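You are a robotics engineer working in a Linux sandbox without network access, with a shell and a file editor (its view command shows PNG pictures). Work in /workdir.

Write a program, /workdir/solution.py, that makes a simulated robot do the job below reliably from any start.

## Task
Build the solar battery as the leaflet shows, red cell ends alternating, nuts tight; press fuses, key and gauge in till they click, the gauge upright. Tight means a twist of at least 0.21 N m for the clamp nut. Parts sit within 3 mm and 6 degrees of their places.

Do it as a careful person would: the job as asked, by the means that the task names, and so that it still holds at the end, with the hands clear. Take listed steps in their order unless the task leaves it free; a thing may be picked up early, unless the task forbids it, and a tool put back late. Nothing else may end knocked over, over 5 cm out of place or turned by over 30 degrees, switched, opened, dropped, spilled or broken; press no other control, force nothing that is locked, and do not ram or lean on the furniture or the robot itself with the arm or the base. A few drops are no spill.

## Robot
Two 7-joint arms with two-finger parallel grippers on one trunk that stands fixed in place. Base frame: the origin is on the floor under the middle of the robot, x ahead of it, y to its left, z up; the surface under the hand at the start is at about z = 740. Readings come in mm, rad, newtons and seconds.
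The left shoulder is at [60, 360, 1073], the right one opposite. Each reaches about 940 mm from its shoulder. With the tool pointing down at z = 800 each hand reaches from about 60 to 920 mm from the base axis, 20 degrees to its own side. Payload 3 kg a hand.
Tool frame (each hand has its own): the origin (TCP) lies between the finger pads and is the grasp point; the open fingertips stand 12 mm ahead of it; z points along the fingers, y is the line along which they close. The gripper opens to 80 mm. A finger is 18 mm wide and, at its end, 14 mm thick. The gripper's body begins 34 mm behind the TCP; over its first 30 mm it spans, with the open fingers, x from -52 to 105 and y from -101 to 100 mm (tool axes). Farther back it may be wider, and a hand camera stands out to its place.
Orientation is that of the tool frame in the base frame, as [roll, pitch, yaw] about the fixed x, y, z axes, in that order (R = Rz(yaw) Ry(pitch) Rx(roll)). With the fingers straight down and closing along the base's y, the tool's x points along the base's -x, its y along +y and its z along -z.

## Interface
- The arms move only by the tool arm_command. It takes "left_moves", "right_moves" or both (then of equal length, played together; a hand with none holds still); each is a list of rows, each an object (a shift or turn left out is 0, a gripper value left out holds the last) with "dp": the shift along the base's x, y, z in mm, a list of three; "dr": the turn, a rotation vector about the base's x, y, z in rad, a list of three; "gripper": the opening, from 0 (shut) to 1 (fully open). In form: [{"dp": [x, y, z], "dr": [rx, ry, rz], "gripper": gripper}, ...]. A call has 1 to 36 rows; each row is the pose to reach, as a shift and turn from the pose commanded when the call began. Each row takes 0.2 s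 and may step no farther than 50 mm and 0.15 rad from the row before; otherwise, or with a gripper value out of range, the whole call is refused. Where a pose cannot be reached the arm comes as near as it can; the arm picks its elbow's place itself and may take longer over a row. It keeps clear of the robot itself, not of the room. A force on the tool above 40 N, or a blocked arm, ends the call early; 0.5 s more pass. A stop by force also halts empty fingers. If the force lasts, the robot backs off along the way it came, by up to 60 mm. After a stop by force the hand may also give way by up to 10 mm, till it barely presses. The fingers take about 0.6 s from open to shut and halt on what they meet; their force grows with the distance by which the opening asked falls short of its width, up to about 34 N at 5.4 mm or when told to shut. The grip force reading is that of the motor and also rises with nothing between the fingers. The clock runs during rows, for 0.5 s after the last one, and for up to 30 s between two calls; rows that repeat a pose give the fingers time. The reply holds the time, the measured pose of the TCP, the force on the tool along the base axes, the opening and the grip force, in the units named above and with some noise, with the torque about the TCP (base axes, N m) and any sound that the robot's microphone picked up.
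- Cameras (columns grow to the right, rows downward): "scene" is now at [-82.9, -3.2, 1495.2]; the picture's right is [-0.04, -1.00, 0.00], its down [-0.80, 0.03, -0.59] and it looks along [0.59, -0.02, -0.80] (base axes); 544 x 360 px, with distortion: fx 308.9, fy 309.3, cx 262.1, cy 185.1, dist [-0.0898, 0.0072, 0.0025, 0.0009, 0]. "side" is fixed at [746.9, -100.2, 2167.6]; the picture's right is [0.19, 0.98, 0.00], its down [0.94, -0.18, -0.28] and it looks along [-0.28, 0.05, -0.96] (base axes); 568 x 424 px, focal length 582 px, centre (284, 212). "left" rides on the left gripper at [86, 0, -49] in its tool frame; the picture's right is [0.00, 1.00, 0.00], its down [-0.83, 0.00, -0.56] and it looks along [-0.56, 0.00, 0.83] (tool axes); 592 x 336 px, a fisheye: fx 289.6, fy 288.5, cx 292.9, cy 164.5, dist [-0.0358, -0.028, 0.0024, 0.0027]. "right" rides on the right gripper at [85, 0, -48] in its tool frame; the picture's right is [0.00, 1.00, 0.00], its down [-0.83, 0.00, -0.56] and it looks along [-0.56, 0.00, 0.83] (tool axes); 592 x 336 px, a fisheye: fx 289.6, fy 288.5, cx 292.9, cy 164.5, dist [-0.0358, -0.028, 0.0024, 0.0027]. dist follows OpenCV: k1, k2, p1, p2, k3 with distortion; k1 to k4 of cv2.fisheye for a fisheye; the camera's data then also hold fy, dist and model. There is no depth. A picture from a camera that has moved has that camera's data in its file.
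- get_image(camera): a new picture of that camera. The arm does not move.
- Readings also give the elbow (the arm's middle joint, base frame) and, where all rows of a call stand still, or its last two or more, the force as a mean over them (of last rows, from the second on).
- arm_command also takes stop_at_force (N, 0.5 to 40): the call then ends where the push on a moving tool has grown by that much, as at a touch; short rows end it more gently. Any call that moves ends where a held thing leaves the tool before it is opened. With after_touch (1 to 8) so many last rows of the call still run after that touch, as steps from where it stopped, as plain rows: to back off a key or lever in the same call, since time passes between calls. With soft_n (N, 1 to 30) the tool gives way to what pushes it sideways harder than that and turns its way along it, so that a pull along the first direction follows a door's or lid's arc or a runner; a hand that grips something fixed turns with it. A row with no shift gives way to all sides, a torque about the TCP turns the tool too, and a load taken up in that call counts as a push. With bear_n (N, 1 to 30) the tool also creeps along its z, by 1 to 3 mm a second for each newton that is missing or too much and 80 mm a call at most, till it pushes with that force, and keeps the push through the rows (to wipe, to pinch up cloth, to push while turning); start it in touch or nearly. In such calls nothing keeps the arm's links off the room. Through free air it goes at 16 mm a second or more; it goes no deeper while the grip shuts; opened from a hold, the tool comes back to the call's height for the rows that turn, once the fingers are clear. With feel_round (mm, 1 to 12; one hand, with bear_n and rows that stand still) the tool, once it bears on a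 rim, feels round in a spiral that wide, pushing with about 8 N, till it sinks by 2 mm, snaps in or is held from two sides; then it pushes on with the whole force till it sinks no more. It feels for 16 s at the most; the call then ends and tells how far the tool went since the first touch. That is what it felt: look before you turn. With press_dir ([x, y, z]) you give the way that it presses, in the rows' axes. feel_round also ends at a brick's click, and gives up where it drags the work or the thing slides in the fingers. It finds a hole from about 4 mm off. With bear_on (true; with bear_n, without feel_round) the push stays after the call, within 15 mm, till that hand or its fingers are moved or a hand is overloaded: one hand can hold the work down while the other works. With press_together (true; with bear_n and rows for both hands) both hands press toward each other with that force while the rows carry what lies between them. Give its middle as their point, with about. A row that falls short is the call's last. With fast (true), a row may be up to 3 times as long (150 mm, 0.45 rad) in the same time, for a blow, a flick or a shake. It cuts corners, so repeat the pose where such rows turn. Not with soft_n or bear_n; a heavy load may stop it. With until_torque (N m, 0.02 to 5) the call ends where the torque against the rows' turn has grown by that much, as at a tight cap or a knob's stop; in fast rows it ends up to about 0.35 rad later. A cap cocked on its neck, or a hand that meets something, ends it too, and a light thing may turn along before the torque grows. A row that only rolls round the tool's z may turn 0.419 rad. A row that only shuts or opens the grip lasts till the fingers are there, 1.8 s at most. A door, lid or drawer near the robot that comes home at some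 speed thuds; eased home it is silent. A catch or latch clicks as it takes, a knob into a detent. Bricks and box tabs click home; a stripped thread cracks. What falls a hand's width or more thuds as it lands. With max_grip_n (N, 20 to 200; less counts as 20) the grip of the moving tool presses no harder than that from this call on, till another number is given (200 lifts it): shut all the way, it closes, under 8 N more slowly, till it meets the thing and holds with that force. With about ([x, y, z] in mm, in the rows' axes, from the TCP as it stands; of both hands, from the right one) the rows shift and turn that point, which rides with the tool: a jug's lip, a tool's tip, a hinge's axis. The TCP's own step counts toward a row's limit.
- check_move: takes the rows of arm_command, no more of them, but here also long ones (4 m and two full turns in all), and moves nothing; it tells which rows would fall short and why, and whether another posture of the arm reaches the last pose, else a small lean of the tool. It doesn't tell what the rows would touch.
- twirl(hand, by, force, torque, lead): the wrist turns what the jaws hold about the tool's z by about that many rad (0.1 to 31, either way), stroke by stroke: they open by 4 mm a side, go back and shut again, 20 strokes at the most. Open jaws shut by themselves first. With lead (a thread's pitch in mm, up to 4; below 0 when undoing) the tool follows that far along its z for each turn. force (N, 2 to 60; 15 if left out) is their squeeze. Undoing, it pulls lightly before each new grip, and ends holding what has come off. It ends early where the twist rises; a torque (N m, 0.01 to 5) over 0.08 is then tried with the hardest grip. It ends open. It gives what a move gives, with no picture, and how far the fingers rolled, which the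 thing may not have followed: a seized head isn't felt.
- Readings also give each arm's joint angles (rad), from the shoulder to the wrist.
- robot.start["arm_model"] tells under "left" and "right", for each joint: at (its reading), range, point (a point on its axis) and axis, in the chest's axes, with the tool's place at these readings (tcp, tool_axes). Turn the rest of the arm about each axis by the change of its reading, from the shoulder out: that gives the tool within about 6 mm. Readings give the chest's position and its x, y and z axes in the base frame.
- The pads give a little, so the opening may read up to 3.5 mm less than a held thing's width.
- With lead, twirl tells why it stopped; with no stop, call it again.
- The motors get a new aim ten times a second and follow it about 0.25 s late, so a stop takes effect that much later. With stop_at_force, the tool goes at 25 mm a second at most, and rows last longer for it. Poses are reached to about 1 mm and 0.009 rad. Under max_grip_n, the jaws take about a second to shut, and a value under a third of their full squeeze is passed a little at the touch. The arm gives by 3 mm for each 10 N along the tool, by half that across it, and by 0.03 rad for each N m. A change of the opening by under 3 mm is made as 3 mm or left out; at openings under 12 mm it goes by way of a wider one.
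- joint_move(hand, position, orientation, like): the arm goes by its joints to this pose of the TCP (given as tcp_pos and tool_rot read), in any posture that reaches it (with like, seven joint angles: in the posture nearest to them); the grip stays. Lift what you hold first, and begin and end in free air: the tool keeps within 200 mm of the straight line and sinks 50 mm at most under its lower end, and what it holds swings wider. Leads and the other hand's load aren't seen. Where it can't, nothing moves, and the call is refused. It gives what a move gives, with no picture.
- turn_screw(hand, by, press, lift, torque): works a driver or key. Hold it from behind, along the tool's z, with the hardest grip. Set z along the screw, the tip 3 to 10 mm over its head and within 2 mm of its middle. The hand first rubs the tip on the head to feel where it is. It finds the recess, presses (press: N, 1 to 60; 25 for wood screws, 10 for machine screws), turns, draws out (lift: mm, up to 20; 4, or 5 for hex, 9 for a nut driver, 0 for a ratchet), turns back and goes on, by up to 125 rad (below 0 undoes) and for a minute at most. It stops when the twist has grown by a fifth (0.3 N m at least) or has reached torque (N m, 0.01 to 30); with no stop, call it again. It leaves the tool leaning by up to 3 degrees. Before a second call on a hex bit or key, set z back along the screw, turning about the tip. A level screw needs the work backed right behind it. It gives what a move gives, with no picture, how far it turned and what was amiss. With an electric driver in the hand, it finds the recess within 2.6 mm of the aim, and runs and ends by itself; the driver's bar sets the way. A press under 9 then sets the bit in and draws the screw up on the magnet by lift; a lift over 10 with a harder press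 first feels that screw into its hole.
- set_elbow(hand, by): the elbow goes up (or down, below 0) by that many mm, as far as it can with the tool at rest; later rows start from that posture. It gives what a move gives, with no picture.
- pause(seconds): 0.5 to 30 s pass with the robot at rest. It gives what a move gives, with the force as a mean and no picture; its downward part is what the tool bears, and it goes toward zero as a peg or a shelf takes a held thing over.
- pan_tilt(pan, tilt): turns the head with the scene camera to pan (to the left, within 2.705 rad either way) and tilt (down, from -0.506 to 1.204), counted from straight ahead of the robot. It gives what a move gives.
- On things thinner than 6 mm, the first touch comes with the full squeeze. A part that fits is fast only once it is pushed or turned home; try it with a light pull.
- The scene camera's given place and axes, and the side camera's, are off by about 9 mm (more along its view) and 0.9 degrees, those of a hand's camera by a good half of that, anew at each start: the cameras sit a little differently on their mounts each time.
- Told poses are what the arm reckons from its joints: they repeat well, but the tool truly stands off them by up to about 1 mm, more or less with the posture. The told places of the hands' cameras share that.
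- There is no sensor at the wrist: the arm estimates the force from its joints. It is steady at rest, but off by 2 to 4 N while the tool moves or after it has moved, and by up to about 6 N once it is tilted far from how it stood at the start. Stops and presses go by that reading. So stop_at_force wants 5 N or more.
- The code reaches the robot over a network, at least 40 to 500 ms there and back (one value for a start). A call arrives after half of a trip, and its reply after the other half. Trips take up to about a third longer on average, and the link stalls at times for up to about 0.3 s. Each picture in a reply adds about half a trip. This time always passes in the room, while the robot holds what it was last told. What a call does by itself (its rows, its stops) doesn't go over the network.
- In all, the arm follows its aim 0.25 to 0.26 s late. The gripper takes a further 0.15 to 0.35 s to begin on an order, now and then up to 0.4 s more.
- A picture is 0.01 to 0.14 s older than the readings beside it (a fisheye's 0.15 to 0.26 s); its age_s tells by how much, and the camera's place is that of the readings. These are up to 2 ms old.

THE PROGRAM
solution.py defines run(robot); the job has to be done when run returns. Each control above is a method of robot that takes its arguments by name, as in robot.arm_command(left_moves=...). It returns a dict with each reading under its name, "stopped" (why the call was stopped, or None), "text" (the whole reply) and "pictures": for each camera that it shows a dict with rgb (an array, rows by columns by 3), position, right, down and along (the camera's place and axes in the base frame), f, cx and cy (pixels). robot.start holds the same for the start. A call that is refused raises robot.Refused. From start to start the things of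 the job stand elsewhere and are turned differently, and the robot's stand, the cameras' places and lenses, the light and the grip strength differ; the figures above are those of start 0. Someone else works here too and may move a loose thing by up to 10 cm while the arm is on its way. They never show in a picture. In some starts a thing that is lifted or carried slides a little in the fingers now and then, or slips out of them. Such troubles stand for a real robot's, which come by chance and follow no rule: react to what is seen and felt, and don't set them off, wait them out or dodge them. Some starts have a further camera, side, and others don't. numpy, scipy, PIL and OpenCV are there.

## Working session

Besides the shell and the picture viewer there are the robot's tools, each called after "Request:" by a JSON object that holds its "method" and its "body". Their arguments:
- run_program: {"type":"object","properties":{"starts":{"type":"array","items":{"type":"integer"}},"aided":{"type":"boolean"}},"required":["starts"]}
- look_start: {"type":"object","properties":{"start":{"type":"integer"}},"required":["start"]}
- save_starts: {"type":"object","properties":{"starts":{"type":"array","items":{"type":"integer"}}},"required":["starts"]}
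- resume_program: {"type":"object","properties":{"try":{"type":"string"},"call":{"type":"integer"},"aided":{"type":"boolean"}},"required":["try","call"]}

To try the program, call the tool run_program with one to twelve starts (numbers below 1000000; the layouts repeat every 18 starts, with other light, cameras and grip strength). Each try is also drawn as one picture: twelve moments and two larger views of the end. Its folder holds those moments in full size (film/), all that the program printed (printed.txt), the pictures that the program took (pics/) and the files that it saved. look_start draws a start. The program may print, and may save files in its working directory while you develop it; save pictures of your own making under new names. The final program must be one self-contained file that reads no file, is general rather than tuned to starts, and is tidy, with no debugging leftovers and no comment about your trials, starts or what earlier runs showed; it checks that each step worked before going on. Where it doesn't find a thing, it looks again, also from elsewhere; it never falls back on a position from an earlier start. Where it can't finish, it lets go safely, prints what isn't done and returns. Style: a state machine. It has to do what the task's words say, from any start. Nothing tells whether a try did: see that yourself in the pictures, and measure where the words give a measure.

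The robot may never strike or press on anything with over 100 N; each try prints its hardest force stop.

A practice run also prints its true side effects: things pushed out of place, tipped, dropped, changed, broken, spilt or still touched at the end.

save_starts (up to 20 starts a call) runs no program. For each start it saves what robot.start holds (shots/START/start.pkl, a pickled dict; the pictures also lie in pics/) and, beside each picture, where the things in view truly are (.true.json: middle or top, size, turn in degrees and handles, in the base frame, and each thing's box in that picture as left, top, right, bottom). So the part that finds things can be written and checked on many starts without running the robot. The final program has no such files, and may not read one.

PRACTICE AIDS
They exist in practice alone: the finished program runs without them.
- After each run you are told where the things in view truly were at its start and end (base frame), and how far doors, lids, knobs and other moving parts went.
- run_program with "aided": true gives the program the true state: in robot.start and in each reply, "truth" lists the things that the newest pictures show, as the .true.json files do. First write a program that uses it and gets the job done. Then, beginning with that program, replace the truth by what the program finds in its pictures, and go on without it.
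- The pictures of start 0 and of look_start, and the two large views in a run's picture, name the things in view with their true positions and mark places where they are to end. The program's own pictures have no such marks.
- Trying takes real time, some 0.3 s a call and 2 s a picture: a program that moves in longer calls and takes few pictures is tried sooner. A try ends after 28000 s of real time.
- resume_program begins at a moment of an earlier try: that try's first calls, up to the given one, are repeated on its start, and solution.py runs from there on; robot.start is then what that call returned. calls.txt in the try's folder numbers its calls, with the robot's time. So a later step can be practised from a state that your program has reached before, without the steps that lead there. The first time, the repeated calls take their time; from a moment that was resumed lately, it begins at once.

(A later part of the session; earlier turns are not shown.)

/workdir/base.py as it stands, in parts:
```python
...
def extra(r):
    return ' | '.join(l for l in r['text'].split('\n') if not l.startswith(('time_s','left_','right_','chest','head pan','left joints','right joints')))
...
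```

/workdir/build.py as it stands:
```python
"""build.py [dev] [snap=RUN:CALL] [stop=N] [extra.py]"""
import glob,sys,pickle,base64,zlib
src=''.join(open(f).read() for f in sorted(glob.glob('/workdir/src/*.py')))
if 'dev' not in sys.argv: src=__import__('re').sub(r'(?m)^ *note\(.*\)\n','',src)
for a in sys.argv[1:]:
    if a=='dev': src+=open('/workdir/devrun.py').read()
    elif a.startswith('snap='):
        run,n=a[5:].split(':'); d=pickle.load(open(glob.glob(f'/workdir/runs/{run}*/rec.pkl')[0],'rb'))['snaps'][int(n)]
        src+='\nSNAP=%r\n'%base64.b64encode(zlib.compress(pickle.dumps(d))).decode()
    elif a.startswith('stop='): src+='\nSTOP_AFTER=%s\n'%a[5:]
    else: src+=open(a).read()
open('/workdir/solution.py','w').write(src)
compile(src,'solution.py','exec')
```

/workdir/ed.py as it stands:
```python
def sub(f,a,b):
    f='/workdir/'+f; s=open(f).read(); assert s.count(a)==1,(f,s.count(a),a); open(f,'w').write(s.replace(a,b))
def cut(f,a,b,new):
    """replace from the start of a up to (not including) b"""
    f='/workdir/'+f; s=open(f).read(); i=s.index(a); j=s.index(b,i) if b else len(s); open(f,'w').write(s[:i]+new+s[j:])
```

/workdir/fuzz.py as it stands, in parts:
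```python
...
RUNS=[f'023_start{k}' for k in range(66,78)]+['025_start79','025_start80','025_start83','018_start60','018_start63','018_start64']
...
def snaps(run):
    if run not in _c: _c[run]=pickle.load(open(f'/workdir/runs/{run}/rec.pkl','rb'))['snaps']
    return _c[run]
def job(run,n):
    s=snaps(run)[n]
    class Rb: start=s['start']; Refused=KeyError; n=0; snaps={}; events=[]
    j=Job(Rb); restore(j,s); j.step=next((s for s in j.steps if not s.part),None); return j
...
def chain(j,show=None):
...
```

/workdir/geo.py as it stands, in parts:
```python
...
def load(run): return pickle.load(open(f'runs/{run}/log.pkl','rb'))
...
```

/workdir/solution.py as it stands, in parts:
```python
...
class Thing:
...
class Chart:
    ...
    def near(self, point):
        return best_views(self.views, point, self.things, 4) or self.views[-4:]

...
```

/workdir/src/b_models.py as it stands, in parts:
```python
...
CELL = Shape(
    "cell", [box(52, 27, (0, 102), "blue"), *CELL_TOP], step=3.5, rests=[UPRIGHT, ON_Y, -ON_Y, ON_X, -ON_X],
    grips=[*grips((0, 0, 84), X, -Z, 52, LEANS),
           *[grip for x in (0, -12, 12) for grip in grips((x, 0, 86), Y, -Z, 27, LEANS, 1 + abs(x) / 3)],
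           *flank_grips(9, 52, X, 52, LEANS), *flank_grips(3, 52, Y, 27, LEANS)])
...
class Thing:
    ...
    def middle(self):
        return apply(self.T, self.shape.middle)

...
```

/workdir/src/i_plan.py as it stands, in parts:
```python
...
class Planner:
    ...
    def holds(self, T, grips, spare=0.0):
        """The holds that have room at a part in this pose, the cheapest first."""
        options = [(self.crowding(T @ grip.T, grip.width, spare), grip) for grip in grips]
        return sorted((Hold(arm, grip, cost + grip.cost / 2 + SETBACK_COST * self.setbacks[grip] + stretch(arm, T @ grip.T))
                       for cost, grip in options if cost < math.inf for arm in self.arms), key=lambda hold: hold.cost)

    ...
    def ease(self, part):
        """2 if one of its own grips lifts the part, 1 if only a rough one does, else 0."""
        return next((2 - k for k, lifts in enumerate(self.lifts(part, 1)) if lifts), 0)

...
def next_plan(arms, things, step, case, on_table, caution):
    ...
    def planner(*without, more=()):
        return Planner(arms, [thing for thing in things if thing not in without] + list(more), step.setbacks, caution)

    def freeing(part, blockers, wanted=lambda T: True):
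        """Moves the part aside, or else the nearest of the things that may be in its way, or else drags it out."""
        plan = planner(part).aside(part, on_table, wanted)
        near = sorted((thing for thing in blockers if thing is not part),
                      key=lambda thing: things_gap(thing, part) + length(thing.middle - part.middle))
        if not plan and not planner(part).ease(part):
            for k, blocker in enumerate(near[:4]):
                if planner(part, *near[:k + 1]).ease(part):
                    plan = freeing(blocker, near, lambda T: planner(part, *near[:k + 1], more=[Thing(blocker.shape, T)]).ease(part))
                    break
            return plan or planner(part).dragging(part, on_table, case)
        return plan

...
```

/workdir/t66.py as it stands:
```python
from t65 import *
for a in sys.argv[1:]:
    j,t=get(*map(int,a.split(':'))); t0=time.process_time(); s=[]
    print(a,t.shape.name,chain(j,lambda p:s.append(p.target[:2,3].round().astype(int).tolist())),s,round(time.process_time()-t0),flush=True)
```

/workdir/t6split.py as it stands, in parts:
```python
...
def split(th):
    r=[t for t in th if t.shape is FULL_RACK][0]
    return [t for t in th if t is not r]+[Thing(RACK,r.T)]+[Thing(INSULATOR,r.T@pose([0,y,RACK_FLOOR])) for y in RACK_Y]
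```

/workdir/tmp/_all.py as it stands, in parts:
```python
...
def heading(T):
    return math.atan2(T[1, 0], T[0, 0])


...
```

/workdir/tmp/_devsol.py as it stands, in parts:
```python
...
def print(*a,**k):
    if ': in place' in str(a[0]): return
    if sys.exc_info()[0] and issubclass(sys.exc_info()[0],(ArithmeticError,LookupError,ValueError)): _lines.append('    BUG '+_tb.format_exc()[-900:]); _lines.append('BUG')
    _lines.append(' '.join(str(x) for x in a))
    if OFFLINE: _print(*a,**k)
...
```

```bash
cd /workdir && export OMP_NUM_THREADS=1 OPENBLAS_NUM_THREADS=1 && cat > t67.py <<'E'
"""whole plan chain on all 18 layouts; prints extra moves and least wrist room"""
from fuzz import *
for run in RUNS[int(sys.argv[1])::2]:
    j=job(run,min(snaps(run))); extra=[]; t0=time.process_time(); least=99
    for j.step in [s for s in j.steps if not s.part]:
        last=[]
        r=chain(j,last.append)
        if r[-1]!='fit': extra.append('FAIL '+j.step.shape.name); break
        extra+=[p.part.shape.name.split()[0]+'~'*p.holds[0].grip.rough+'!'*p.dragged for p in last[:-1]]
        p=last[-1]; p.part.T,p.part.fitted,j.step.part=p.target,True,p.part
    print(int(run.split('start')[1])%18,extra,round(time.process_time()-t0),flush=True)
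E
(timeout 280 python3 t67.py 0 > tmp/f1.txt 2>&1 & timeout 280 python3 t67.py 1 > tmp/f2.txt 2>&1; wait); cat tmp/f1.txt tmp/f2.txt | sort -n > tmp/new.txt
mv src src_new; cp -r old/src_run034 src; (timeout 280 python3 t67.py 0 > tmp/f1.txt 2>&1 & timeout 280 python3 t67.py 1 > tmp/f2.txt 2>&1; wait); rm -r src; mv src_new src; cat tmp/f1.txt tmp/f2.txt | sort -n > tmp/old.txt; paste -d'|' tmp/old.txt tmp/new.txt | tr -d "'"; grep -c leant src/e_arm.py
```

```text
0 [pressure, insulating, link] 20|0 [pressure, insulating, link] 21
1 [blue] 16|1 [blue] 18
2 [blue~, yellow] 22|2 [blue~, yellow] 24
3 [blue, yellow] 21|3 [blue, yellow] 22
4 [yellow, pressure, key] 16|4 [yellow, pressure, key] 19
5 [yellow, insulating] 18|5 [yellow, insulating] 21
6 [pressure, key~, link] 19|6 [pressure, key~, link] 18
7 [blue, key] 20|7 [blue, key] 21
8 [blue] 18|8 [blue] 21
9 [yellow, cell, pressure, nut~] 25|9 [yellow, cell, pressure, nut~] 23
10 [nut] 16|10 [nut] 15
11 [blue, yellow~, pressure, link] 20|11 [blue, yellow~, pressure, link] 18
12 [key~, cell, link] 22|12 [key~, cell, link] 23
13 [key, insulating, cell, nut~, nut~] 24|13 [key, insulating, cell, nut~, nut~] 25
14 [blue~, yellow, key~] 24|14 [blue~, yellow, key~] 26
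15 [blue~, yellow, FAIL cell] 15|15 [blue~, yellow, FAIL cell] 16
16 [cell, nut] 16|16 [cell, nut] 20
17 [link] 14|17 [link] 16
2
```

```bash
cd /workdir && export OMP_NUM_THREADS=1 OPENBLAS_NUM_THREADS=1 && cat > t68.py <<'E'
from fuzz import *
for run in ('023_start69','025_start87'):
    j=job(run,min(snaps(run))); print(run,[(t.middle[:2].round().astype(int).tolist(),round(np.degrees(heading(t.T)))) for t in j.things if t.shape is CELL])
    for j.step in [s for s in j.steps if not s.part][:12]:
        last=[]; txt=[]
        r=chain(j,lambda p:(last.append(p),txt.append(f'{p.part.shape.name} {p.part.middle[:2].round()}->{p.target[:2,3].round()} {p.holds[0].arm.name[0]}{p.holds[0].grip.width:.0f}')))
        if j.step.shape is CELL: print('  ',r,txt[:3])
        if r[-1]!='fit': break
        p=last[-1]; p.part.T,p.part.fitted,j.step.part=p.target,True,p.part
E
python3 t68.py
```

```text
023_start69 [([460, 344], 131), ([573, 308], -76), ([649, 229], 4)]
   ['fit'] ['cell [573. 308.]->[519.  15.] l52']
   ['fit'] ['cell [460. 344.]->[519. -29.] l52']
   ['fit'] ['cell [649. 229.]->[519. -73.] l52']
   ['NONE'] []
025_start87 [([461, 344], 131), ([413, 424], -99), ([650, 230], 5), ([573, 309], -76)]
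   ['fit'] ['cell [573. 309.]->[520.  16.] l52']
   ['fit'] ['cell [413. 424.]->[520. -28.] l52']
   ['fit'] ['cell [650. 230.]->[520. -72.] l52']
   ['fit'] ['cell [461. 344.]->[ 520. -116.] r52']
```

```bash
cd /workdir && export OMP_NUM_THREADS=1 OPENBLAS_NUM_THREADS=1 && python3 build.py && python3 lint.py; awk 'length>130' solution.py; grep -n "long" lint.py | cut -c1-160; python3 build.py dev && timeout 300 python3 smoke.py 3 14 2>&1 | grep -E "^(start|calls|not done|Trace)"; python3 build.py
```

```text
once: []
undefined: set()
2401 lines; long: [(1880, 132)]
comments: [' alone, its middle is only half as high.']
blank runs [] hdr []
                    plan = freeing(blocker, near, lambda T: planner(part, *near[:k + 1], more=[Thing(blocker.shape, T)]).ease(part))
16:L=s.split('\n'); print(len(L),'lines; long:',[(k+1,len(l)) for k,l in enumerate(L) if len(l)>130]); print('comments:',[l.strip()[-40:] for l in L if '#' in l
calls 524 cpu 27 done 20 troubles []
start 3 calls 333 rows 2511
calls 599 cpu 59 done 20 troubles []
start 14 calls 385 rows 2890
```

```bash
cd /workdir && python3 - <<'E'
from ed import *
sub('src/i_plan.py','''                if planner(part, *near[:k + 1]).ease(part):
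                    plan = freeing(blocker, near, lambda T: planner(part, *near[:k + 1], more=[Thing(blocker.shape, T)]).ease(part))
''','''                cleared = [part, *near[:k + 1]]
                if planner(*cleared).ease(part):
                    plan = freeing(blocker, near, lambda T: planner(*cleared, more=[Thing(blocker.shape, T)]).ease(part))
''')
E
export OMP_NUM_THREADS=1 OPENBLAS_NUM_THREADS=1; python3 t66.py 5:22 && python3 build.py && python3 lint.py && cp -r src old/src_run038 && cp solution.py old/solution_run038.py
```

```text
5:22 blue fuse ['*own', 'rough', 'fit'] [[580, 260], [525, 389], [440, 52]] 11
once: []
undefined: set()
2402 lines; long: []
comments: [' alone, its middle is only half as high.']
blank runs [] hdr []
```

Request:
{"method": "run_program", "body": {"starts": [125,132,133,134,135,136,137,138,139,140,141,142]}}

```text
start 125: the program ran to its end; ended at 814 s after 409 calls; force stops 0; side effects: sb key on the floor; picture: runs/038_start125/film.png
truly, at the start (base frame, mm): battery cell middle [566.0, 475.0, 798.0], turned 120.0 degrees; battery cell middle [501.0, 214.0, 798.0], turned 93.0 degrees; battery cell middle [655.0, 265.0, 798.0], turned -125.0 degrees; battery cell middle [529.0, 406.0, 798.0], turned -172.0 degrees; insulating plate middle [358.0, 291.0, 782.0], turned -68.0 degrees; copper link middle [324.0, -292.0, 749.0], turned 98.0 degrees; insulating plate middle [375.0, 249.0, 782.0], turned -68.0 degrees; copper link middle [623.0, 51.0, 749.0], turned -131.0 degrees; insulating plate middle [393.0, 207.0, 782.0], turned -68.0 degrees; copper link middle [632.0, -211.0, 749.0], turned 98.0 degrees; red terminal middle [281.0, -158.0, 761.0], turned -139.0 degrees; black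 terminal middle [409.0, -364.0, 761.0], turned -15.0 degrees; pressure plate middle [305.0, 8.0, 746.0], turned -84.0 degrees; clamp nut middle [450.0, -448.0, 748.0], turned -8.0 degrees; clamp nut middle [627.0, -338.0, 748.0], turned 158.0 degrees; red fuse middle [318.0, -393.0, 744.0], turned -119.0 degrees
truly, at the end (base frame, mm): battery cell middle [566.0, 475.0, 798.0], turned 120.0 degrees; battery cell middle [501.0, 214.0, 798.0], turned 93.0 degrees; battery cell middle [655.0, 265.0, 798.0], turned -125.0 degrees; battery cell middle [529.0, 406.0, 798.0], turned -172.0 degrees; insulating plate middle [358.0, 291.0, 782.0], turned -68.0 degrees; copper link middle [324.0, -292.0, 749.0], turned 98.0 degrees; insulating plate middle [375.0, 249.0, 782.0], turned -68.0 degrees; copper link middle [623.0, 51.0, 749.0], turned -131.0 degrees; insulating plate middle [393.0, 207.0, 782.0], turned -68.0 degrees; copper link middle [632.0, -211.0, 749.0], turned 98.0 degrees; red terminal middle [281.0, -158.0, 761.0], turned -139.0 degrees; black terminal middle [409.0, -364.0, 761.0], turned -15.0 degrees; pressure plate middle [305.0, 8.0, 746.0], turned -84.0 degrees; clamp nut middle [450.0, -448.0, 748.0], turned -8.0 degrees; clamp nut middle [627.0, -338.0, 748.0], turned 158.0 degrees; red fuse middle [440.0, 98.0, 777.0], turned 90.0 degrees
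red fuse: in place and clicked
blue fuse: in place and clicked
yellow fuse: in place and clicked
key: the left arm was stopped: stopped in row 9 (left hand): the held thing left the tool; the commanded pose is now the measured one
key: it is nowhere to be seen
key: it is nowhere to be seen
key: it is nowhere to be seen
key: it is nowhere to be seen
key: it is nowhere to be seen
key: it is nowhere to be seen
key: it is nowhere to be seen
not done: key, gauge, insulating plate, insulating plate, insulating plate, cell, cell, cell, cell, link, link, link, red terminal, black terminal, pressure plate, nut, nut

start 132: the program ran to its end; ended at 1383 s after 651 calls; force stops 0; side effects: none; picture: runs/038_start132/film.png
truly, at the start (base frame, mm): battery cell middle [651.0, 71.0, 798.0], turned -156.0 degrees; battery cell middle [437.0, 364.0, 798.0], turned 81.0 degrees; battery cell middle [405.0, 275.0, 798.0], turned 102.0 degrees; battery cell middle [623.0, 389.0, 798.0], turned 168.0 degrees; insulating plate middle [606.0, 290.0, 782.0], turned -112.0 degrees; copper link middle [354.0, -357.0, 749.0], turned 179.0 degrees; insulating plate middle [589.0, 248.0, 782.0], turned -112.0 degrees; copper link middle [523.0, -262.0, 749.0], turned 23.0 degrees; insulating plate middle [572.0, 207.0, 782.0], turned -112.0 degrees; copper link middle [792.0, -249.0, 749.0], turned -177.0 degrees; red terminal middle [580.0, -417.0, 761.0], turned 65.0 degrees; black terminal middle [456.0, -358.0, 761.0], turned -145.0 degrees; pressure plate middle [388.0, 42.0, 746.0], turned -95.0 degrees; clamp nut middle [372.0, -300.0, 748.0], turned 51.0 degrees; clamp nut middle [714.0, -432.0, 748.0], turned -66.0 degrees; red fuse middle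 [522.0, -355.0, 744.0], turned 69.0 degrees
truly, at the end (base frame, mm): battery cell middle [569.0, 65.0, 806.0], turned -90.0 degrees; battery cell middle [568.0, -22.0, 806.0], turned -90.0 degrees; battery cell middle [568.0, -67.0, 806.0], turned 90.0 degrees; battery cell middle [569.0, 22.0, 806.0], turned 90.0 degrees; insulating plate middle [569.0, -45.0, 785.0], turned 90.0 degrees; copper link middle [554.0, -1.0, 865.0], turned -90.0 degrees; insulating plate middle [569.0, 0.0, 785.0], turned -90.0 degrees; copper link middle [584.0, 44.0, 865.0], turned 90.0 degrees; insulating plate middle [569.0, 43.0, 785.0], turned -90.0 degrees; copper link middle [584.0, -45.0, 865.0], turned -90.0 degrees; red terminal middle [554.0, 65.0, 877.0], turned 65.0 degrees; black terminal middle [554.0, -67.0, 877.0], turned -146.0 degrees; pressure plate middle [569.0, 0.0, 881.0], turned -90.0 degrees; clamp nut middle [568.0, -111.0, 896.0], turned 20.0 degrees; clamp nut middle [569.0, 109.0, 896.0], turned -96.0 degrees; red fuse middle [489.0, 98.0, 777.0], turned 90.0 degrees
red fuse: in place and clicked
blue fuse: in place and clicked
yellow fuse: the pressure plate is not where it was
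yellow fuse: in place and clicked
key: in place and clicked
gauge: in place and clicked
insulating plate: in place
insulating plate: in place
insulating plate: in place
cell: in place
cell: in place
cell: in place
cell: in place
link: in place
link: in place
link: in place
red terminal: in place
black terminal: in place
pressure plate: in place
nut: in place and tight
nut: in place and tight
the battery is built

start 133: the program ran to its end; ended at 1556 s after 616 calls; force stops 0; side effects: none; picture: runs/038_start133/film.png
truly, at the start (base frame, mm): battery cell middle [623.0, 106.0, 798.0], turned 167.0 degrees; battery cell middle [298.0, 224.0, 798.0], turned -26.0 degrees; battery cell middle [461.0, 492.0, 798.0], turned -63.0 degrees; battery cell middle [509.0, 204.0, 798.0], turned -51.0 degrees; insulating plate middle [393.0, 286.0, 782.0], turned -85.0 degrees; copper link middle [672.0, -250.0, 749.0], turned 61.0 degrees; insulating plate middle [397.0, 241.0, 782.0], turned -85.0 degrees; copper link middle [447.0, -199.0, 749.0], turned -28.0 degrees; insulating plate middle [402.0, 196.0, 782.0], turned -85.0 degrees; copper link middle [488.0, -266.0, 749.0], turned 59.0 degrees; red terminal middle [626.0, -208.0, 761.0], turned -93.0 degrees; black terminal middle [357.0, -294.0, 761.0], turned 37.0 degrees; pressure plate middle [285.0, 35.0, 746.0], turned -90.0 degrees; clamp nut middle [402.0, -351.0, 748.0], turned -158.0 degrees; clamp nut middle [462.0, -408.0, 748.0], turned 114.0 degrees; red fuse middle [307.0, -143.0, 744.0], turned -88.0 degrees
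truly, at the end (base frame, mm): battery cell middle [521.0, 21.0, 806.0], turned 90.0 degrees; battery cell middle [520.0, -67.0, 806.0], turned 90.0 degrees; battery cell middle [519.0, -22.0, 806.0], turned -90.0 degrees; battery cell middle [520.0, 66.0, 806.0], turned -90.0 degrees; insulating plate middle [520.0, 44.0, 785.0], turned -90.0 degrees; copper link middle [536.0, -44.0, 865.0], turned 91.0 degrees; insulating plate middle [520.0, 0.0, 785.0], turned 90.0 degrees; copper link middle [505.0, 0.0, 865.0], turned -89.0 degrees; insulating plate middle [520.0, -44.0, 785.0], turned -90.0 degrees; copper link middle [535.0, 44.0, 865.0], turned 90.0 degrees; red terminal middle [506.0, 66.0, 877.0], turned -93.0 degrees; black terminal middle [506.0, -66.0, 877.0], turned -173.0 degrees; pressure plate middle [520.0, -1.0, 881.0], turned -91.0 degrees; clamp nut middle [520.0, -110.0, 896.0], turned 171.0 degrees; clamp nut middle [520.0, 110.0, 896.0], turned 83.0 degrees; red fuse middle [440.0, 99.0, 777.0], turned -90.0 degrees
red fuse: in place and clicked
blue fuse: in place and clicked
yellow fuse: in place and clicked
key: in place and clicked
gauge: in place and clicked
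insulating plate: in place
insulating plate: in place
insulating plate: in place
cell: in place
cell: in place
cell: in place
cell: in place
link: in place
link: in place
link: in place
red terminal: in place
black terminal: in place
pressure plate: in place
nut: in place and tight
nut: in place and tight
the battery is built

start 134: the program ran to its end; ended at 1476 s after 608 calls; force stops 0; side effects: none; picture: runs/038_start134/film.png
truly, at the start (base frame, mm): battery cell middle [679.0, 59.0, 798.0], turned -175.0 degrees; battery cell middle [552.0, 315.0, 798.0], turned 86.0 degrees; battery cell middle [326.0, 391.0, 798.0], turned 67.0 degrees; battery cell middle [638.0, 536.0, 798.0], turned -97.0 degrees; insulating plate middle [416.0, 481.0, 782.0], turned -80.0 degrees; copper link middle [431.0, -67.0, 749.0], turned -107.0 degrees; insulating plate middle [424.0, 437.0, 782.0], turned -80.0 degrees; copper link middle [759.0, -161.0, 749.0], turned 126.0 degrees; insulating plate middle [432.0, 393.0, 782.0], turned -80.0 degrees; copper link middle [388.0, -284.0, 749.0], turned -132.0 degrees; red terminal middle [386.0, -30.0, 761.0], turned 26.0 degrees; black terminal middle [402.0, -212.0, 761.0], turned -10.0 degrees; pressure plate middle [345.0, 186.0, 746.0], turned -93.0 degrees; clamp nut middle [336.0, -33.0, 748.0], turned -94.0 degrees; clamp nut middle [434.0, -359.0, 748.0], turned 120.0 degrees; red fuse middle [449.0, -289.0, 744.0], turned -96.0 degrees
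truly, at the end (base frame, mm): battery cell middle [570.0, 171.0, 806.0], turned 90.0 degrees; battery cell middle [569.0, 127.0, 806.0], turned -90.0 degrees; battery cell middle [569.0, 83.0, 806.0], turned 90.0 degrees; battery cell middle [570.0, 216.0, 806.0], turned -90.0 degrees; insulating plate middle [570.0, 193.0, 785.0], turned -90.0 degrees; copper link middle [585.0, 193.0, 865.0], turned -91.0 degrees; insulating plate middle [569.0, 149.0, 785.0], turned 90.0 degrees; copper link middle [584.0, 106.0, 865.0], turned 90.0 degrees; insulating plate middle [569.0, 105.0, 785.0], turned 90.0 degrees; copper link middle [555.0, 150.0, 865.0], turned -90.0 degrees; red terminal middle [556.0, 215.0, 877.0], turned 27.0 degrees; black terminal middle [554.0, 82.0, 877.0], turned -10.0 degrees; pressure plate middle [570.0, 148.0, 881.0], turned -91.0 degrees; clamp nut middle [570.0, 259.0, 896.0], turned -129.0 degrees; clamp nut middle [569.0, 39.0, 896.0], turned 86.0 degrees; red fuse middle [490.0, 247.0, 777.0], turned 90.0 degrees
red fuse: in place and clicked
blue fuse: in place and clicked
yellow fuse: in place and clicked
key: in place and clicked
gauge: in place and clicked
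insulating plate: in place
insulating plate: in place
insulating plate: in place
cell: in place
cell: in place
cell: in place
cell: in place
link: in place
link: in place
link: in place
red terminal: in place
black terminal: in place
pressure plate: in place
nut: in place and tight
nut: in place and tight
the battery is built

start 135: the program ran to its end; ended at 1546 s after 736 calls; force stops 0; side effects: none; picture: runs/038_start135/film.png
truly, at the start (base frame, mm): battery cell middle [608.0, -76.0, 798.0], turned 9.0 degrees; battery cell middle [336.0, 361.0, 798.0], turned -165.0 degrees; battery cell middle [599.0, 82.0, 798.0], turned -7.0 degrees; battery cell middle [525.0, 212.0, 798.0], turned 170.0 degrees; insulating plate middle [421.0, 342.0, 782.0], turned -84.0 degrees; copper link middle [441.0, -490.0, 749.0], turned -52.0 degrees; insulating plate middle [426.0, 297.0, 782.0], turned -84.0 degrees; copper link middle [426.0, -257.0, 749.0], turned 11.0 degrees; insulating plate middle [431.0, 252.0, 782.0], turned -84.0 degrees; copper link middle [716.0, -266.0, 749.0], turned -172.0 degrees; red terminal middle [356.0, -163.0, 761.0], turned 130.0 degrees; black terminal middle [537.0, -435.0, 761.0], turned -102.0 degrees; pressure plate middle [336.0, 40.0, 746.0], turned 98.0 degrees; clamp nut middle [302.0, -412.0, 748.0], turned -148.0 degrees; clamp nut middle [409.0, -313.0, 748.0], turned -134.0 degrees; red fuse middle [289.0, -194.0, 744.0], turned 144.0 degrees
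truly, at the end (base frame, mm): battery cell middle [520.0, 22.0, 806.0], turned 90.0 degrees; battery cell middle [519.0, -66.0, 806.0], turned 90.0 degrees; battery cell middle [520.0, -22.0, 806.0], turned -90.0 degrees; battery cell middle [520.0, 66.0, 806.0], turned -90.0 degrees; insulating plate middle [520.0, -45.0, 785.0], turned 90.0 degrees; copper link middle [536.0, 44.0, 865.0], turned 90.0 degrees; insulating plate middle [520.0, 43.0, 785.0], turned -90.0 degrees; copper link middle [505.0, 0.0, 865.0], turned 90.0 degrees; insulating plate middle [519.0, -1.0, 785.0], turned 90.0 degrees; copper link middle [535.0, -44.0, 865.0], turned -90.0 degrees; red terminal middle [505.0, 66.0, 877.0], turned 130.0 degrees; black terminal middle [505.0, -67.0, 877.0], turned -102.0 degrees; pressure plate middle [519.0, 0.0, 881.0], turned -91.0 degrees; clamp nut middle [519.0, -111.0, 896.0], turned -180.0 degrees; clamp nut middle [519.0, 109.0, 896.0], turned -166.0 degrees; red fuse middle [439.0, 97.0, 777.0], turned -89.0 degrees
red fuse: in place and clicked
blue fuse: in place and clicked
yellow fuse: the yellow fuse is not where it was
yellow fuse: in place and clicked
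key: in place and clicked
gauge: in place and clicked
insulating plate: in place
insulating plate: in place
insulating plate: in place
cell: in place
cell: in place
cell: in place
cell: in place
link: in place
link: in place
link: in place
red terminal: in place
black terminal: in place
pressure plate: in place
nut: in place and tight
nut: in place and tight
the battery is built

start 136: the program ran to its end; ended at 1271 s after 600 calls; force stops 0; side effects: none; picture: runs/038_start136/film.png
truly, at the start (base frame, mm): battery cell middle [650.0, 549.0, 798.0], turned -26.0 degrees; battery cell middle [665.0, 361.0, 798.0], turned 132.0 degrees; battery cell middle [723.0, 464.0, 798.0], turned 150.0 degrees; battery cell middle [839.0, 475.0, 798.0], turned -43.0 degrees; insulating plate middle [492.0, 500.0, 782.0], turned -78.0 degrees; copper link middle [508.0, -69.0, 749.0], turned -6.0 degrees; insulating plate middle [502.0, 456.0, 782.0], turned -78.0 degrees; copper link middle [386.0, 15.0, 749.0], turned -117.0 degrees; insulating plate middle [511.0, 412.0, 782.0], turned -78.0 degrees; copper link middle [440.0, -292.0, 749.0], turned 159.0 degrees; red terminal middle [488.0, -174.0, 761.0], turned 116.0 degrees; black terminal middle [740.0, 137.0, 761.0], turned 134.0 degrees; pressure plate middle [401.0, 238.0, 746.0], turned 97.0 degrees; clamp nut middle [581.0, -302.0, 748.0], turned 87.0 degrees; clamp nut middle [835.0, -170.0, 748.0], turned 85.0 degrees; red fuse middle [459.0, -17.0, 744.0], turned 45.0 degrees
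truly, at the end (base frame, mm): battery cell middle [620.0, 216.0, 806.0], turned -90.0 degrees; battery cell middle [620.0, 83.0, 806.0], turned 90.0 degrees; battery cell middle [620.0, 172.0, 806.0], turned 90.0 degrees; battery cell middle [619.0, 128.0, 806.0], turned -90.0 degrees; insulating plate middle [620.0, 106.0, 785.0], turned -90.0 degrees; copper link middle [605.0, 150.0, 865.0], turned -90.0 degrees; insulating plate middle [620.0, 194.0, 785.0], turned 90.0 degrees; copper link middle [635.0, 193.0, 865.0], turned -90.0 degrees; insulating plate middle [620.0, 150.0, 785.0], turned -90.0 degrees; copper link middle [635.0, 106.0, 865.0], turned 90.0 degrees; red terminal middle [605.0, 216.0, 877.0], turned 116.0 degrees; black terminal middle [605.0, 83.0, 877.0], turned 134.0 degrees; pressure plate middle [620.0, 149.0, 881.0], turned -90.0 degrees; clamp nut middle [620.0, 260.0, 896.0], turned 55.0 degrees; clamp nut middle [620.0, 40.0, 896.0], turned 53.0 degrees; red fuse middle [540.0, 248.0, 777.0], turned -90.0 degrees
red fuse: in place and clicked
blue fuse: in place and clicked
yellow fuse: in place and clicked
key: in place and clicked
gauge: in place and clicked
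insulating plate: in place
insulating plate: in place
insulating plate: in place
cell: in place
cell: in place
cell: in place
cell: in place
link: in place
link: in place
link: in place
red terminal: in place
black terminal: in place
pressure plate: in place
nut: in place and tight
nut: in place and tight
the battery is built

start 137: the program ran to its end; ended at 1371 s after 660 calls; force stops 0; side effects: none; picture: runs/038_start137/film.png
truly, at the start (base frame, mm): battery cell middle [627.0, 479.0, 798.0], turned -175.0 degrees; battery cell middle [369.0, 360.0, 798.0], turned 148.0 degrees; battery cell middle [445.0, 627.0, 798.0], turned 154.0 degrees; battery cell middle [614.0, 328.0, 798.0], turned 85.0 degrees; insulating plate middle [463.0, 523.0, 782.0], turned -90.0 degrees; copper link middle [337.0, -48.0, 749.0], turned 18.0 degrees; insulating plate middle [463.0, 478.0, 782.0], turned -90.0 degrees; copper link middle [452.0, -186.0, 749.0], turned -44.0 degrees; insulating plate middle [463.0, 433.0, 782.0], turned -90.0 degrees; copper link middle [269.0, -251.0, 749.0], turned -90.0 degrees; red terminal middle [434.0, -26.0, 761.0], turned -93.0 degrees; black terminal middle [424.0, -121.0, 761.0], turned -151.0 degrees; pressure plate middle [342.0, 128.0, 746.0], turned 92.0 degrees; clamp nut middle [509.0, -292.0, 748.0], turned -163.0 degrees; clamp nut middle [572.0, -281.0, 748.0], turned -43.0 degrees; red fuse middle [342.0, -124.0, 744.0], turned 176.0 degrees
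truly, at the end (base frame, mm): battery cell middle [519.0, 128.0, 806.0], turned -90.0 degrees; battery cell middle [519.0, 83.0, 806.0], turned 91.0 degrees; battery cell middle [519.0, 172.0, 806.0], turned 90.0 degrees; battery cell middle [520.0, 216.0, 806.0], turned -90.0 degrees; insulating plate middle [519.0, 193.0, 785.0], turned -90.0 degrees; insulating plate middle [519.0, 150.0, 785.0], turned -90.0 degrees; copper link middle [503.0, 150.0, 865.0], turned -90.0 degrees; insulating plate middle [519.0, 105.0, 785.0], turned -90.0 degrees; copper link middle [534.0, 105.0, 865.0], turned -90.0 degrees; red terminal middle [504.0, 215.0, 877.0], turned -92.0 degrees; black terminal middle [504.0, 82.0, 877.0], turned -152.0 degrees; pressure plate middle [520.0, 150.0, 881.0], turned -90.0 degrees; clamp nut middle [519.0, 39.0, 896.0], turned 171.0 degrees; clamp nut middle [519.0, 259.0, 896.0], turned -71.0 degrees; red fuse middle [439.0, 248.0, 777.0], turned -90.0 degrees; blue fuse middle [439.0, 202.0, 777.0], turned 90.0 degrees
red fuse: in place and clicked
blue fuse: in place and clicked
yellow fuse: in place and clicked
key: the pressure plate is not where it was
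key: in place and clicked
gauge: in place and clicked
insulating plate: in place
insulating plate: in place
insulating plate: in place
cell: in place
cell: in place
cell: in place
cell: in place
link: in place
link: in place
link: in place
red terminal: in place
black terminal: in place
pressure plate: in place
nut: in place and tight
nut: in place and tight
the battery is built

start 138: the program ran to its end; ended at 1473 s after 627 calls; force stops 0; side effects: none; picture: runs/038_start138/film.png
truly, at the start (base frame, mm): battery cell middle [634.0, 369.0, 798.0], turned -160.0 degrees; battery cell middle [376.0, 146.0, 798.0], turned 0.0 degrees; battery cell middle [609.0, 156.0, 798.0], turned 7.0 degrees; battery cell middle [614.0, 239.0, 798.0], turned 59.0 degrees; insulating plate middle [467.0, 228.0, 782.0], turned -61.0 degrees; copper link middle [461.0, -295.0, 749.0], turned -97.0 degrees; insulating plate middle [488.0, 189.0, 782.0], turned -61.0 degrees; copper link middle [755.0, -41.0, 749.0], turned 78.0 degrees; insulating plate middle [510.0, 149.0, 782.0], turned -61.0 degrees; copper link middle [531.0, -228.0, 749.0], turned 29.0 degrees; red terminal middle [530.0, -276.0, 761.0], turned -95.0 degrees; black terminal middle [509.0, -508.0, 761.0], turned -67.0 degrees; pressure plate middle [415.0, -89.0, 746.0], turned 83.0 degrees; clamp nut middle [615.0, -461.0, 748.0], turned 99.0 degrees; clamp nut middle [426.0, -439.0, 748.0], turned 164.0 degrees; red fuse middle [518.0, -344.0, 744.0], turned -113.0 degrees
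truly, at the end (base frame, mm): battery cell middle [620.0, -72.0, 806.0], turned -91.0 degrees; battery cell middle [620.0, -29.0, 806.0], turned 90.0 degrees; battery cell middle [619.0, -117.0, 806.0], turned 90.0 degrees; battery cell middle [619.0, 15.0, 806.0], turned -90.0 degrees; insulating plate middle [620.0, -94.0, 785.0], turned -90.0 degrees; copper link middle [605.0, -51.0, 865.0], turned -90.0 degrees; insulating plate middle [620.0, -6.0, 785.0], turned -90.0 degrees; copper link middle [634.0, -95.0, 865.0], turned 90.0 degrees; insulating plate middle [619.0, -50.0, 785.0], turned -90.0 degrees; copper link middle [634.0, -6.0, 865.0], turned 89.0 degrees; red terminal middle [605.0, 16.0, 877.0], turned -96.0 degrees; black terminal middle [605.0, -117.0, 877.0], turned -67.0 degrees; pressure plate middle [620.0, -50.0, 881.0], turned -90.0 degrees; clamp nut middle [620.0, 60.0, 896.0], turned 73.0 degrees; clamp nut middle [619.0, -160.0, 896.0], turned 136.0 degrees; red fuse middle [540.0, 47.0, 777.0], turned -90.0 degrees
red fuse: in place and clicked
blue fuse: in place and clicked
yellow fuse: in place and clicked
key: in place and clicked
gauge: in place and clicked
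insulating plate: in place
insulating plate: in place
insulating plate: in place
cell: in place
cell: in place
cell: in place
cell: in place
link: in place
link: in place
link: in place
red terminal: in place
black terminal: in place
pressure plate: in place
nut: in place and tight
nut: in place and tight
the battery is built

start 139: the program ran to its end; ended at 1652 s after 713 calls; force stops 0; side effects: none; picture: runs/038_start139/film.png
truly, at the start (base frame, mm): battery cell middle [560.0, 222.0, 798.0], turned 113.0 degrees; battery cell middle [376.0, 405.0, 798.0], turned 155.0 degrees; battery cell middle [501.0, 355.0, 798.0], turned 25.0 degrees; battery cell middle [643.0, 363.0, 798.0], turned 105.0 degrees; insulating plate middle [347.0, 311.0, 782.0], turned -66.0 degrees; copper link middle [328.0, -323.0, 749.0], turned -110.0 degrees; insulating plate middle [365.0, 270.0, 782.0], turned -66.0 degrees; copper link middle [267.0, -163.0, 749.0], turned 90.0 degrees; insulating plate middle [384.0, 229.0, 782.0], turned -66.0 degrees; copper link middle [357.0, -234.0, 749.0], turned 62.0 degrees; red terminal middle [695.0, -294.0, 761.0], turned -21.0 degrees; black terminal middle [489.0, -287.0, 761.0], turned 34.0 degrees; pressure plate middle [314.0, 17.0, 746.0], turned -81.0 degrees; clamp nut middle [759.0, -190.0, 748.0], turned -68.0 degrees; clamp nut middle [342.0, -400.0, 748.0], turned 93.0 degrees; red fuse middle [477.0, -186.0, 744.0], turned 90.0 degrees
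truly, at the end (base frame, mm): battery cell middle [520.0, -22.0, 806.0], turned -90.0 degrees; battery cell middle [519.0, 22.0, 806.0], turned 90.0 degrees; battery cell middle [520.0, -66.0, 806.0], turned 90.0 degrees; battery cell middle [520.0, 66.0, 806.0], turned -90.0 degrees; insulating plate middle [519.0, -44.0, 785.0], turned -90.0 degrees; copper link middle [536.0, -43.0, 865.0], turned -90.0 degrees; insulating plate middle [519.0, 0.0, 785.0], turned -90.0 degrees; copper link middle [535.0, 44.0, 865.0], turned 90.0 degrees; insulating plate middle [520.0, 44.0, 785.0], turned -91.0 degrees; copper link middle [505.0, 0.0, 865.0], turned 90.0 degrees; red terminal middle [506.0, 66.0, 877.0], turned -21.0 degrees; black terminal middle [505.0, -66.0, 877.0], turned 34.0 degrees; pressure plate middle [519.0, 0.0, 881.0], turned -90.0 degrees; clamp nut middle [519.0, -110.0, 896.0], turned -94.0 degrees; clamp nut middle [520.0, 110.0, 896.0], turned 80.0 degrees; red fuse middle [440.0, 98.0, 777.0], turned -89.0 degrees
red fuse: in place and clicked
blue fuse: in place and clicked
yellow fuse: in place and clicked
key: in place and clicked
gauge: in place and clicked
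insulating plate: in place
insulating plate: in place
insulating plate: in place
cell: the left arm was stopped: stopped in row 5 (left hand): the held thing left the tool; the commanded pose is now the measured one
cell: in place
cell: the left arm was stopped: stopped in row 5 (left hand): the held thing left the tool; the commanded pose is now the measured one
cell: in place
cell: in place
cell: in place
link: in place
link: the link is not where it was
link: in place
link: in place
red terminal: in place
black terminal: in place
pressure plate: in place
nut: in place and tight
nut: in place and tight
the battery is built

start 140: the program ran to its end; ended at 1486 s after 647 calls; force stops 0; side effects: none; picture: runs/038_start140/film.png
truly, at the start (base frame, mm): battery cell middle [721.0, 144.0, 798.0], turned -21.0 degrees; battery cell middle [676.0, 328.0, 798.0], turned 146.0 degrees; battery cell middle [751.0, 418.0, 798.0], turned -63.0 degrees; battery cell middle [495.0, 467.0, 798.0], turned 59.0 degrees; insulating plate middle [495.0, 369.0, 782.0], turned -75.0 degrees; copper link middle [572.0, -187.0, 749.0], turned -149.0 degrees; insulating plate middle [507.0, 325.0, 782.0], turned -75.0 degrees; copper link middle [707.0, -317.0, 749.0], turned -26.0 degrees; insulating plate middle [519.0, 282.0, 782.0], turned -75.0 degrees; copper link middle [541.0, -98.0, 749.0], turned 113.0 degrees; red terminal middle [367.0, 98.0, 761.0], turned -91.0 degrees; black terminal middle [379.0, -325.0, 761.0], turned 152.0 degrees; pressure plate middle [427.0, 66.0, 746.0], turned -90.0 degrees; clamp nut middle [567.0, -251.0, 748.0], turned 23.0 degrees; clamp nut middle [470.0, -127.0, 748.0], turned 149.0 degrees; red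 fuse middle [517.0, -327.0, 744.0], turned 175.0 degrees
truly, at the end (base frame, mm): battery cell middle [620.0, 33.0, 806.0], turned 90.0 degrees; battery cell middle [619.0, 122.0, 806.0], turned 90.0 degrees; battery cell middle [620.0, 78.0, 806.0], turned -90.0 degrees; battery cell middle [620.0, 166.0, 806.0], turned -90.0 degrees; insulating plate middle [620.0, 56.0, 785.0], turned -90.0 degrees; copper link middle [605.0, 101.0, 865.0], turned -90.0 degrees; insulating plate middle [620.0, 144.0, 785.0], turned 90.0 degrees; insulating plate middle [620.0, 100.0, 785.0], turned -90.0 degrees; copper link middle [635.0, 144.0, 865.0], turned 90.0 degrees; red terminal middle [606.0, 166.0, 877.0], turned -91.0 degrees; black terminal middle [605.0, 34.0, 877.0], turned 3.0 degrees; pressure plate middle [620.0, 100.0, 881.0], turned -90.0 degrees; clamp nut middle [620.0, -10.0, 896.0], turned -2.0 degrees; clamp nut middle [620.0, 210.0, 896.0], turned 127.0 degrees; red fuse middle [540.0, 197.0, 777.0], turned 90.0 degrees; blue fuse middle [540.0, 152.0, 777.0], turned 90.0 degrees
red fuse: in place and clicked
blue fuse: in place and clicked
yellow fuse: in place and clicked
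key: in place and clicked
gauge: in place and clicked
insulating plate: in place
insulating plate: in place
insulating plate: in place
cell: in place
cell: in place
cell: in place
cell: in place
link: in place
link: in place
link: in place
red terminal: in place
black terminal: in place
pressure plate: in place
nut: in place and tight
nut: in place and tight
the battery is built

start 141: the program ran to its end; ended at 1400 s after 678 calls; force stops 0; side effects: none; picture: runs/038_start141/film.png
truly, at the start (base frame, mm): battery cell middle [461.0, 344.0, 798.0], turned 41.0 degrees; battery cell middle [413.0, 424.0, 798.0], turned 171.0 degrees; battery cell middle [650.0, 230.0, 798.0], turned -85.0 degrees; battery cell middle [573.0, 309.0, 798.0], turned -166.0 degrees; insulating plate middle [460.0, 215.0, 782.0], turned -84.0 degrees; copper link middle [308.0, -16.0, 749.0], turned -174.0 degrees; insulating plate middle [465.0, 171.0, 782.0], turned -84.0 degrees; copper link middle [609.0, -84.0, 749.0], turned 51.0 degrees; insulating plate middle [470.0, 126.0, 782.0], turned -84.0 degrees; copper link middle [677.0, -479.0, 749.0], turned 4.0 degrees; red terminal middle [279.0, -96.0, 761.0], turned -47.0 degrees; black terminal middle [335.0, -243.0, 761.0], turned 141.0 degrees; pressure plate middle [294.0, 180.0, 746.0], turned -80.0 degrees; clamp nut middle [334.0, -469.0, 748.0], turned 127.0 degrees; clamp nut middle [631.0, -212.0, 748.0], turned -143.0 degrees; red fuse middle [411.0, -264.0, 744.0], turned 47.0 degrees
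truly, at the end (base frame, mm): battery cell middle [520.0, -116.0, 806.0], turned 90.0 degrees; battery cell middle [520.0, -27.0, 806.0], turned 90.0 degrees; battery cell middle [519.0, -71.0, 806.0], turned -90.0 degrees; battery cell middle [520.0, 17.0, 806.0], turned -90.0 degrees; insulating plate middle [520.0, -50.0, 785.0], turned -90.0 degrees; copper link middle [535.0, -5.0, 865.0], turned -90.0 degrees; insulating plate middle [520.0, -6.0, 785.0], turned -90.0 degrees; copper link middle [534.0, -94.0, 865.0], turned 91.0 degrees; insulating plate middle [519.0, -93.0, 785.0], turned -90.0 degrees; copper link middle [505.0, -49.0, 865.0], turned 90.0 degrees; red terminal middle [505.0, 16.0, 877.0], turned -46.0 degrees; black terminal middle [506.0, -116.0, 877.0], turned -159.0 degrees; pressure plate middle [520.0, -50.0, 881.0], turned -90.0 degrees; clamp nut middle [520.0, -160.0, 896.0], turned 100.0 degrees; clamp nut middle [520.0, 60.0, 896.0], turned -170.0 degrees; red fuse middle [440.0, 48.0, 777.0], turned -90.0 degrees
red fuse: in place and clicked
blue fuse: the blue fuse is not where it was
blue fuse: in place and clicked
yellow fuse: in place and clicked
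key: in place and clicked
gauge: the gauge is not where it was
gauge: in place and clicked
insulating plate: in place
insulating plate: in place
insulating plate: in place
cell: in place
cell: in place
cell: in place
cell: in place
link: in place
link: in place
link: in place
red terminal: in place
black terminal: in place
pressure plate: in place
nut: in place and tight
nut: in place and tight
the battery is built

start 142: the program ran to its end; ended at 1454 s after 737 calls; force stops 0; side effects: none; picture: runs/038_start142/film.png
truly, at the start (base frame, mm): battery cell middle [856.0, 448.0, 798.0], turned 18.0 degrees; battery cell middle [661.0, 461.0, 798.0], turned 147.0 degrees; battery cell middle [674.0, 237.0, 798.0], turned -100.0 degrees; battery cell middle [690.0, 313.0, 798.0], turned 166.0 degrees; insulating plate middle [566.0, 349.0, 782.0], turned -94.0 degrees; copper link middle [510.0, -416.0, 749.0], turned 25.0 degrees; insulating plate middle [562.0, 304.0, 782.0], turned -94.0 degrees; copper link middle [587.0, -319.0, 749.0], turned 142.0 degrees; insulating plate middle [559.0, 259.0, 782.0], turned -94.0 degrees; copper link middle [495.0, -220.0, 749.0], turned 64.0 degrees; red terminal middle [760.0, -145.0, 761.0], turned 36.0 degrees; black terminal middle [635.0, -146.0, 761.0], turned -51.0 degrees; pressure plate middle [463.0, 317.0, 746.0], turned -85.0 degrees; clamp nut middle [684.0, -407.0, 748.0], turned 31.0 degrees; clamp nut middle [507.0, -344.0, 748.0], turned -51.0 degrees; red fuse middle [763.0, -20.0, 744.0], turned -48.0 degrees
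truly, at the end (base frame, mm): battery cell middle [699.0, 319.0, 798.0], turned 0.0 degrees; battery cell middle [670.0, 72.0, 806.0], turned 90.0 degrees; battery cell middle [669.0, 116.0, 806.0], turned -90.0 degrees; battery cell middle [670.0, 28.0, 806.0], turned -90.0 degrees; insulating plate middle [669.0, 50.0, 785.0], turned -90.0 degrees; copper link middle [510.0, -416.0, 749.0], turned 25.0 degrees; insulating plate middle [669.0, 94.0, 785.0], turned -90.0 degrees; copper link middle [587.0, -319.0, 749.0], turned 142.0 degrees; insulating plate middle [670.0, 5.0, 785.0], turned -90.0 degrees; copper link middle [495.0, -220.0, 749.0], turned 64.0 degrees; red terminal middle [760.0, -145.0, 761.0], turned 36.0 degrees; black terminal middle [635.0, -146.0, 761.0], turned -51.0 degrees; pressure plate middle [463.0, 317.0, 746.0], turned -85.0 degrees; clamp nut middle [684.0, -407.0, 748.0], turned 31.0 degrees; clamp nut middle [507.0, -344.0, 748.0], turned -51.0 degrees; red fuse middle [590.0, 148.0, 777.0], turned -90.0 degrees
red fuse: in place and clicked
blue fuse: in place and clicked
yellow fuse: in place and clicked
key: in place and clicked
gauge: in place and clicked
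insulating plate: in place
insulating plate: in place
insulating plate: in place
cell: in place
cell: in place
cell: in place
not done: cell, link, link, link, red terminal, black terminal, pressure plate, nut, nut
```

```bash
cd /workdir; python3 - <<'E'
import json,glob,os,numpy as np
d='runs/038_start142'
fs=sorted(glob.glob(d+'/pics/*t.json'),key=lambda f:int(os.path.basename(f).split('_')[0]))
out=[]
for f in fs:
    n,cam=os.path.basename(f)[:-5].split('_'); n=int(n); p=json.load(open(f))
    if n>330 and p['position'][2]<935: out.append(f"{n}{cam[0]}{np.round(p['position'][:2]).astype(int).tolist()}".replace(' ',''))
print(' '.join(out[:70]))
E
```

```text
334l[671,106] 336l[671,106] 340l[690,322] 343l[690,322] 345l[690,322] 355l[670,202] 364l[607,497] 366l[607,497] 376l[670,138] 382l[774,293] 385l[774,293] 387l[774,293] 397l[671,112] 403l[763,418] 406l[763,418] 408l[762,418] 412l[600,320] 417l[601,319] 419l[601,319] 423l[616,321] 426l[616,320] 428l[616,321] 437l[615,320] 443l[615,321] 446l[615,320] 448l[615,320] 457l[614,320] 463l[614,320] 466l[614,318] 468l[615,318] 477l[615,320] 483l[614,319] 486l[614,319] 488l[614,319] 497l[614,319] 503l[615,320] 506l[615,320] 508l[615,320] 516l[615,320] 523l[614,320] 526l[614,321] 528l[614,321] 536l[614,320] 543l[614,319] 546l[614,319] 548l[614,319] 556l[614,320] 562l[615,320] 565l[614,321] 567l[614,320] 576l[614,319] 582l[615,319] 585l[616,319] 587l[616,319] 595l[615,320] 602l[614,320] 605l[614,320] 607l[615,320] 615l[614,319] 621l[615,319] 624l[614,320] 626l[614,320] 635l[615,319] 641l[614,319] 644l[614,319] 646l[615,319] 654l[614,320] 661l[614,320] 664l[614,320] 666l[614,320]
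```

Request:
{"method": "save_starts", "body": {"starts": [142]}}

```text
shots/142: start.pkl, pics/000_scene.true.json, pics/000_right.true.json, pics/000_left.true.json, pics/000_side.true.json
```

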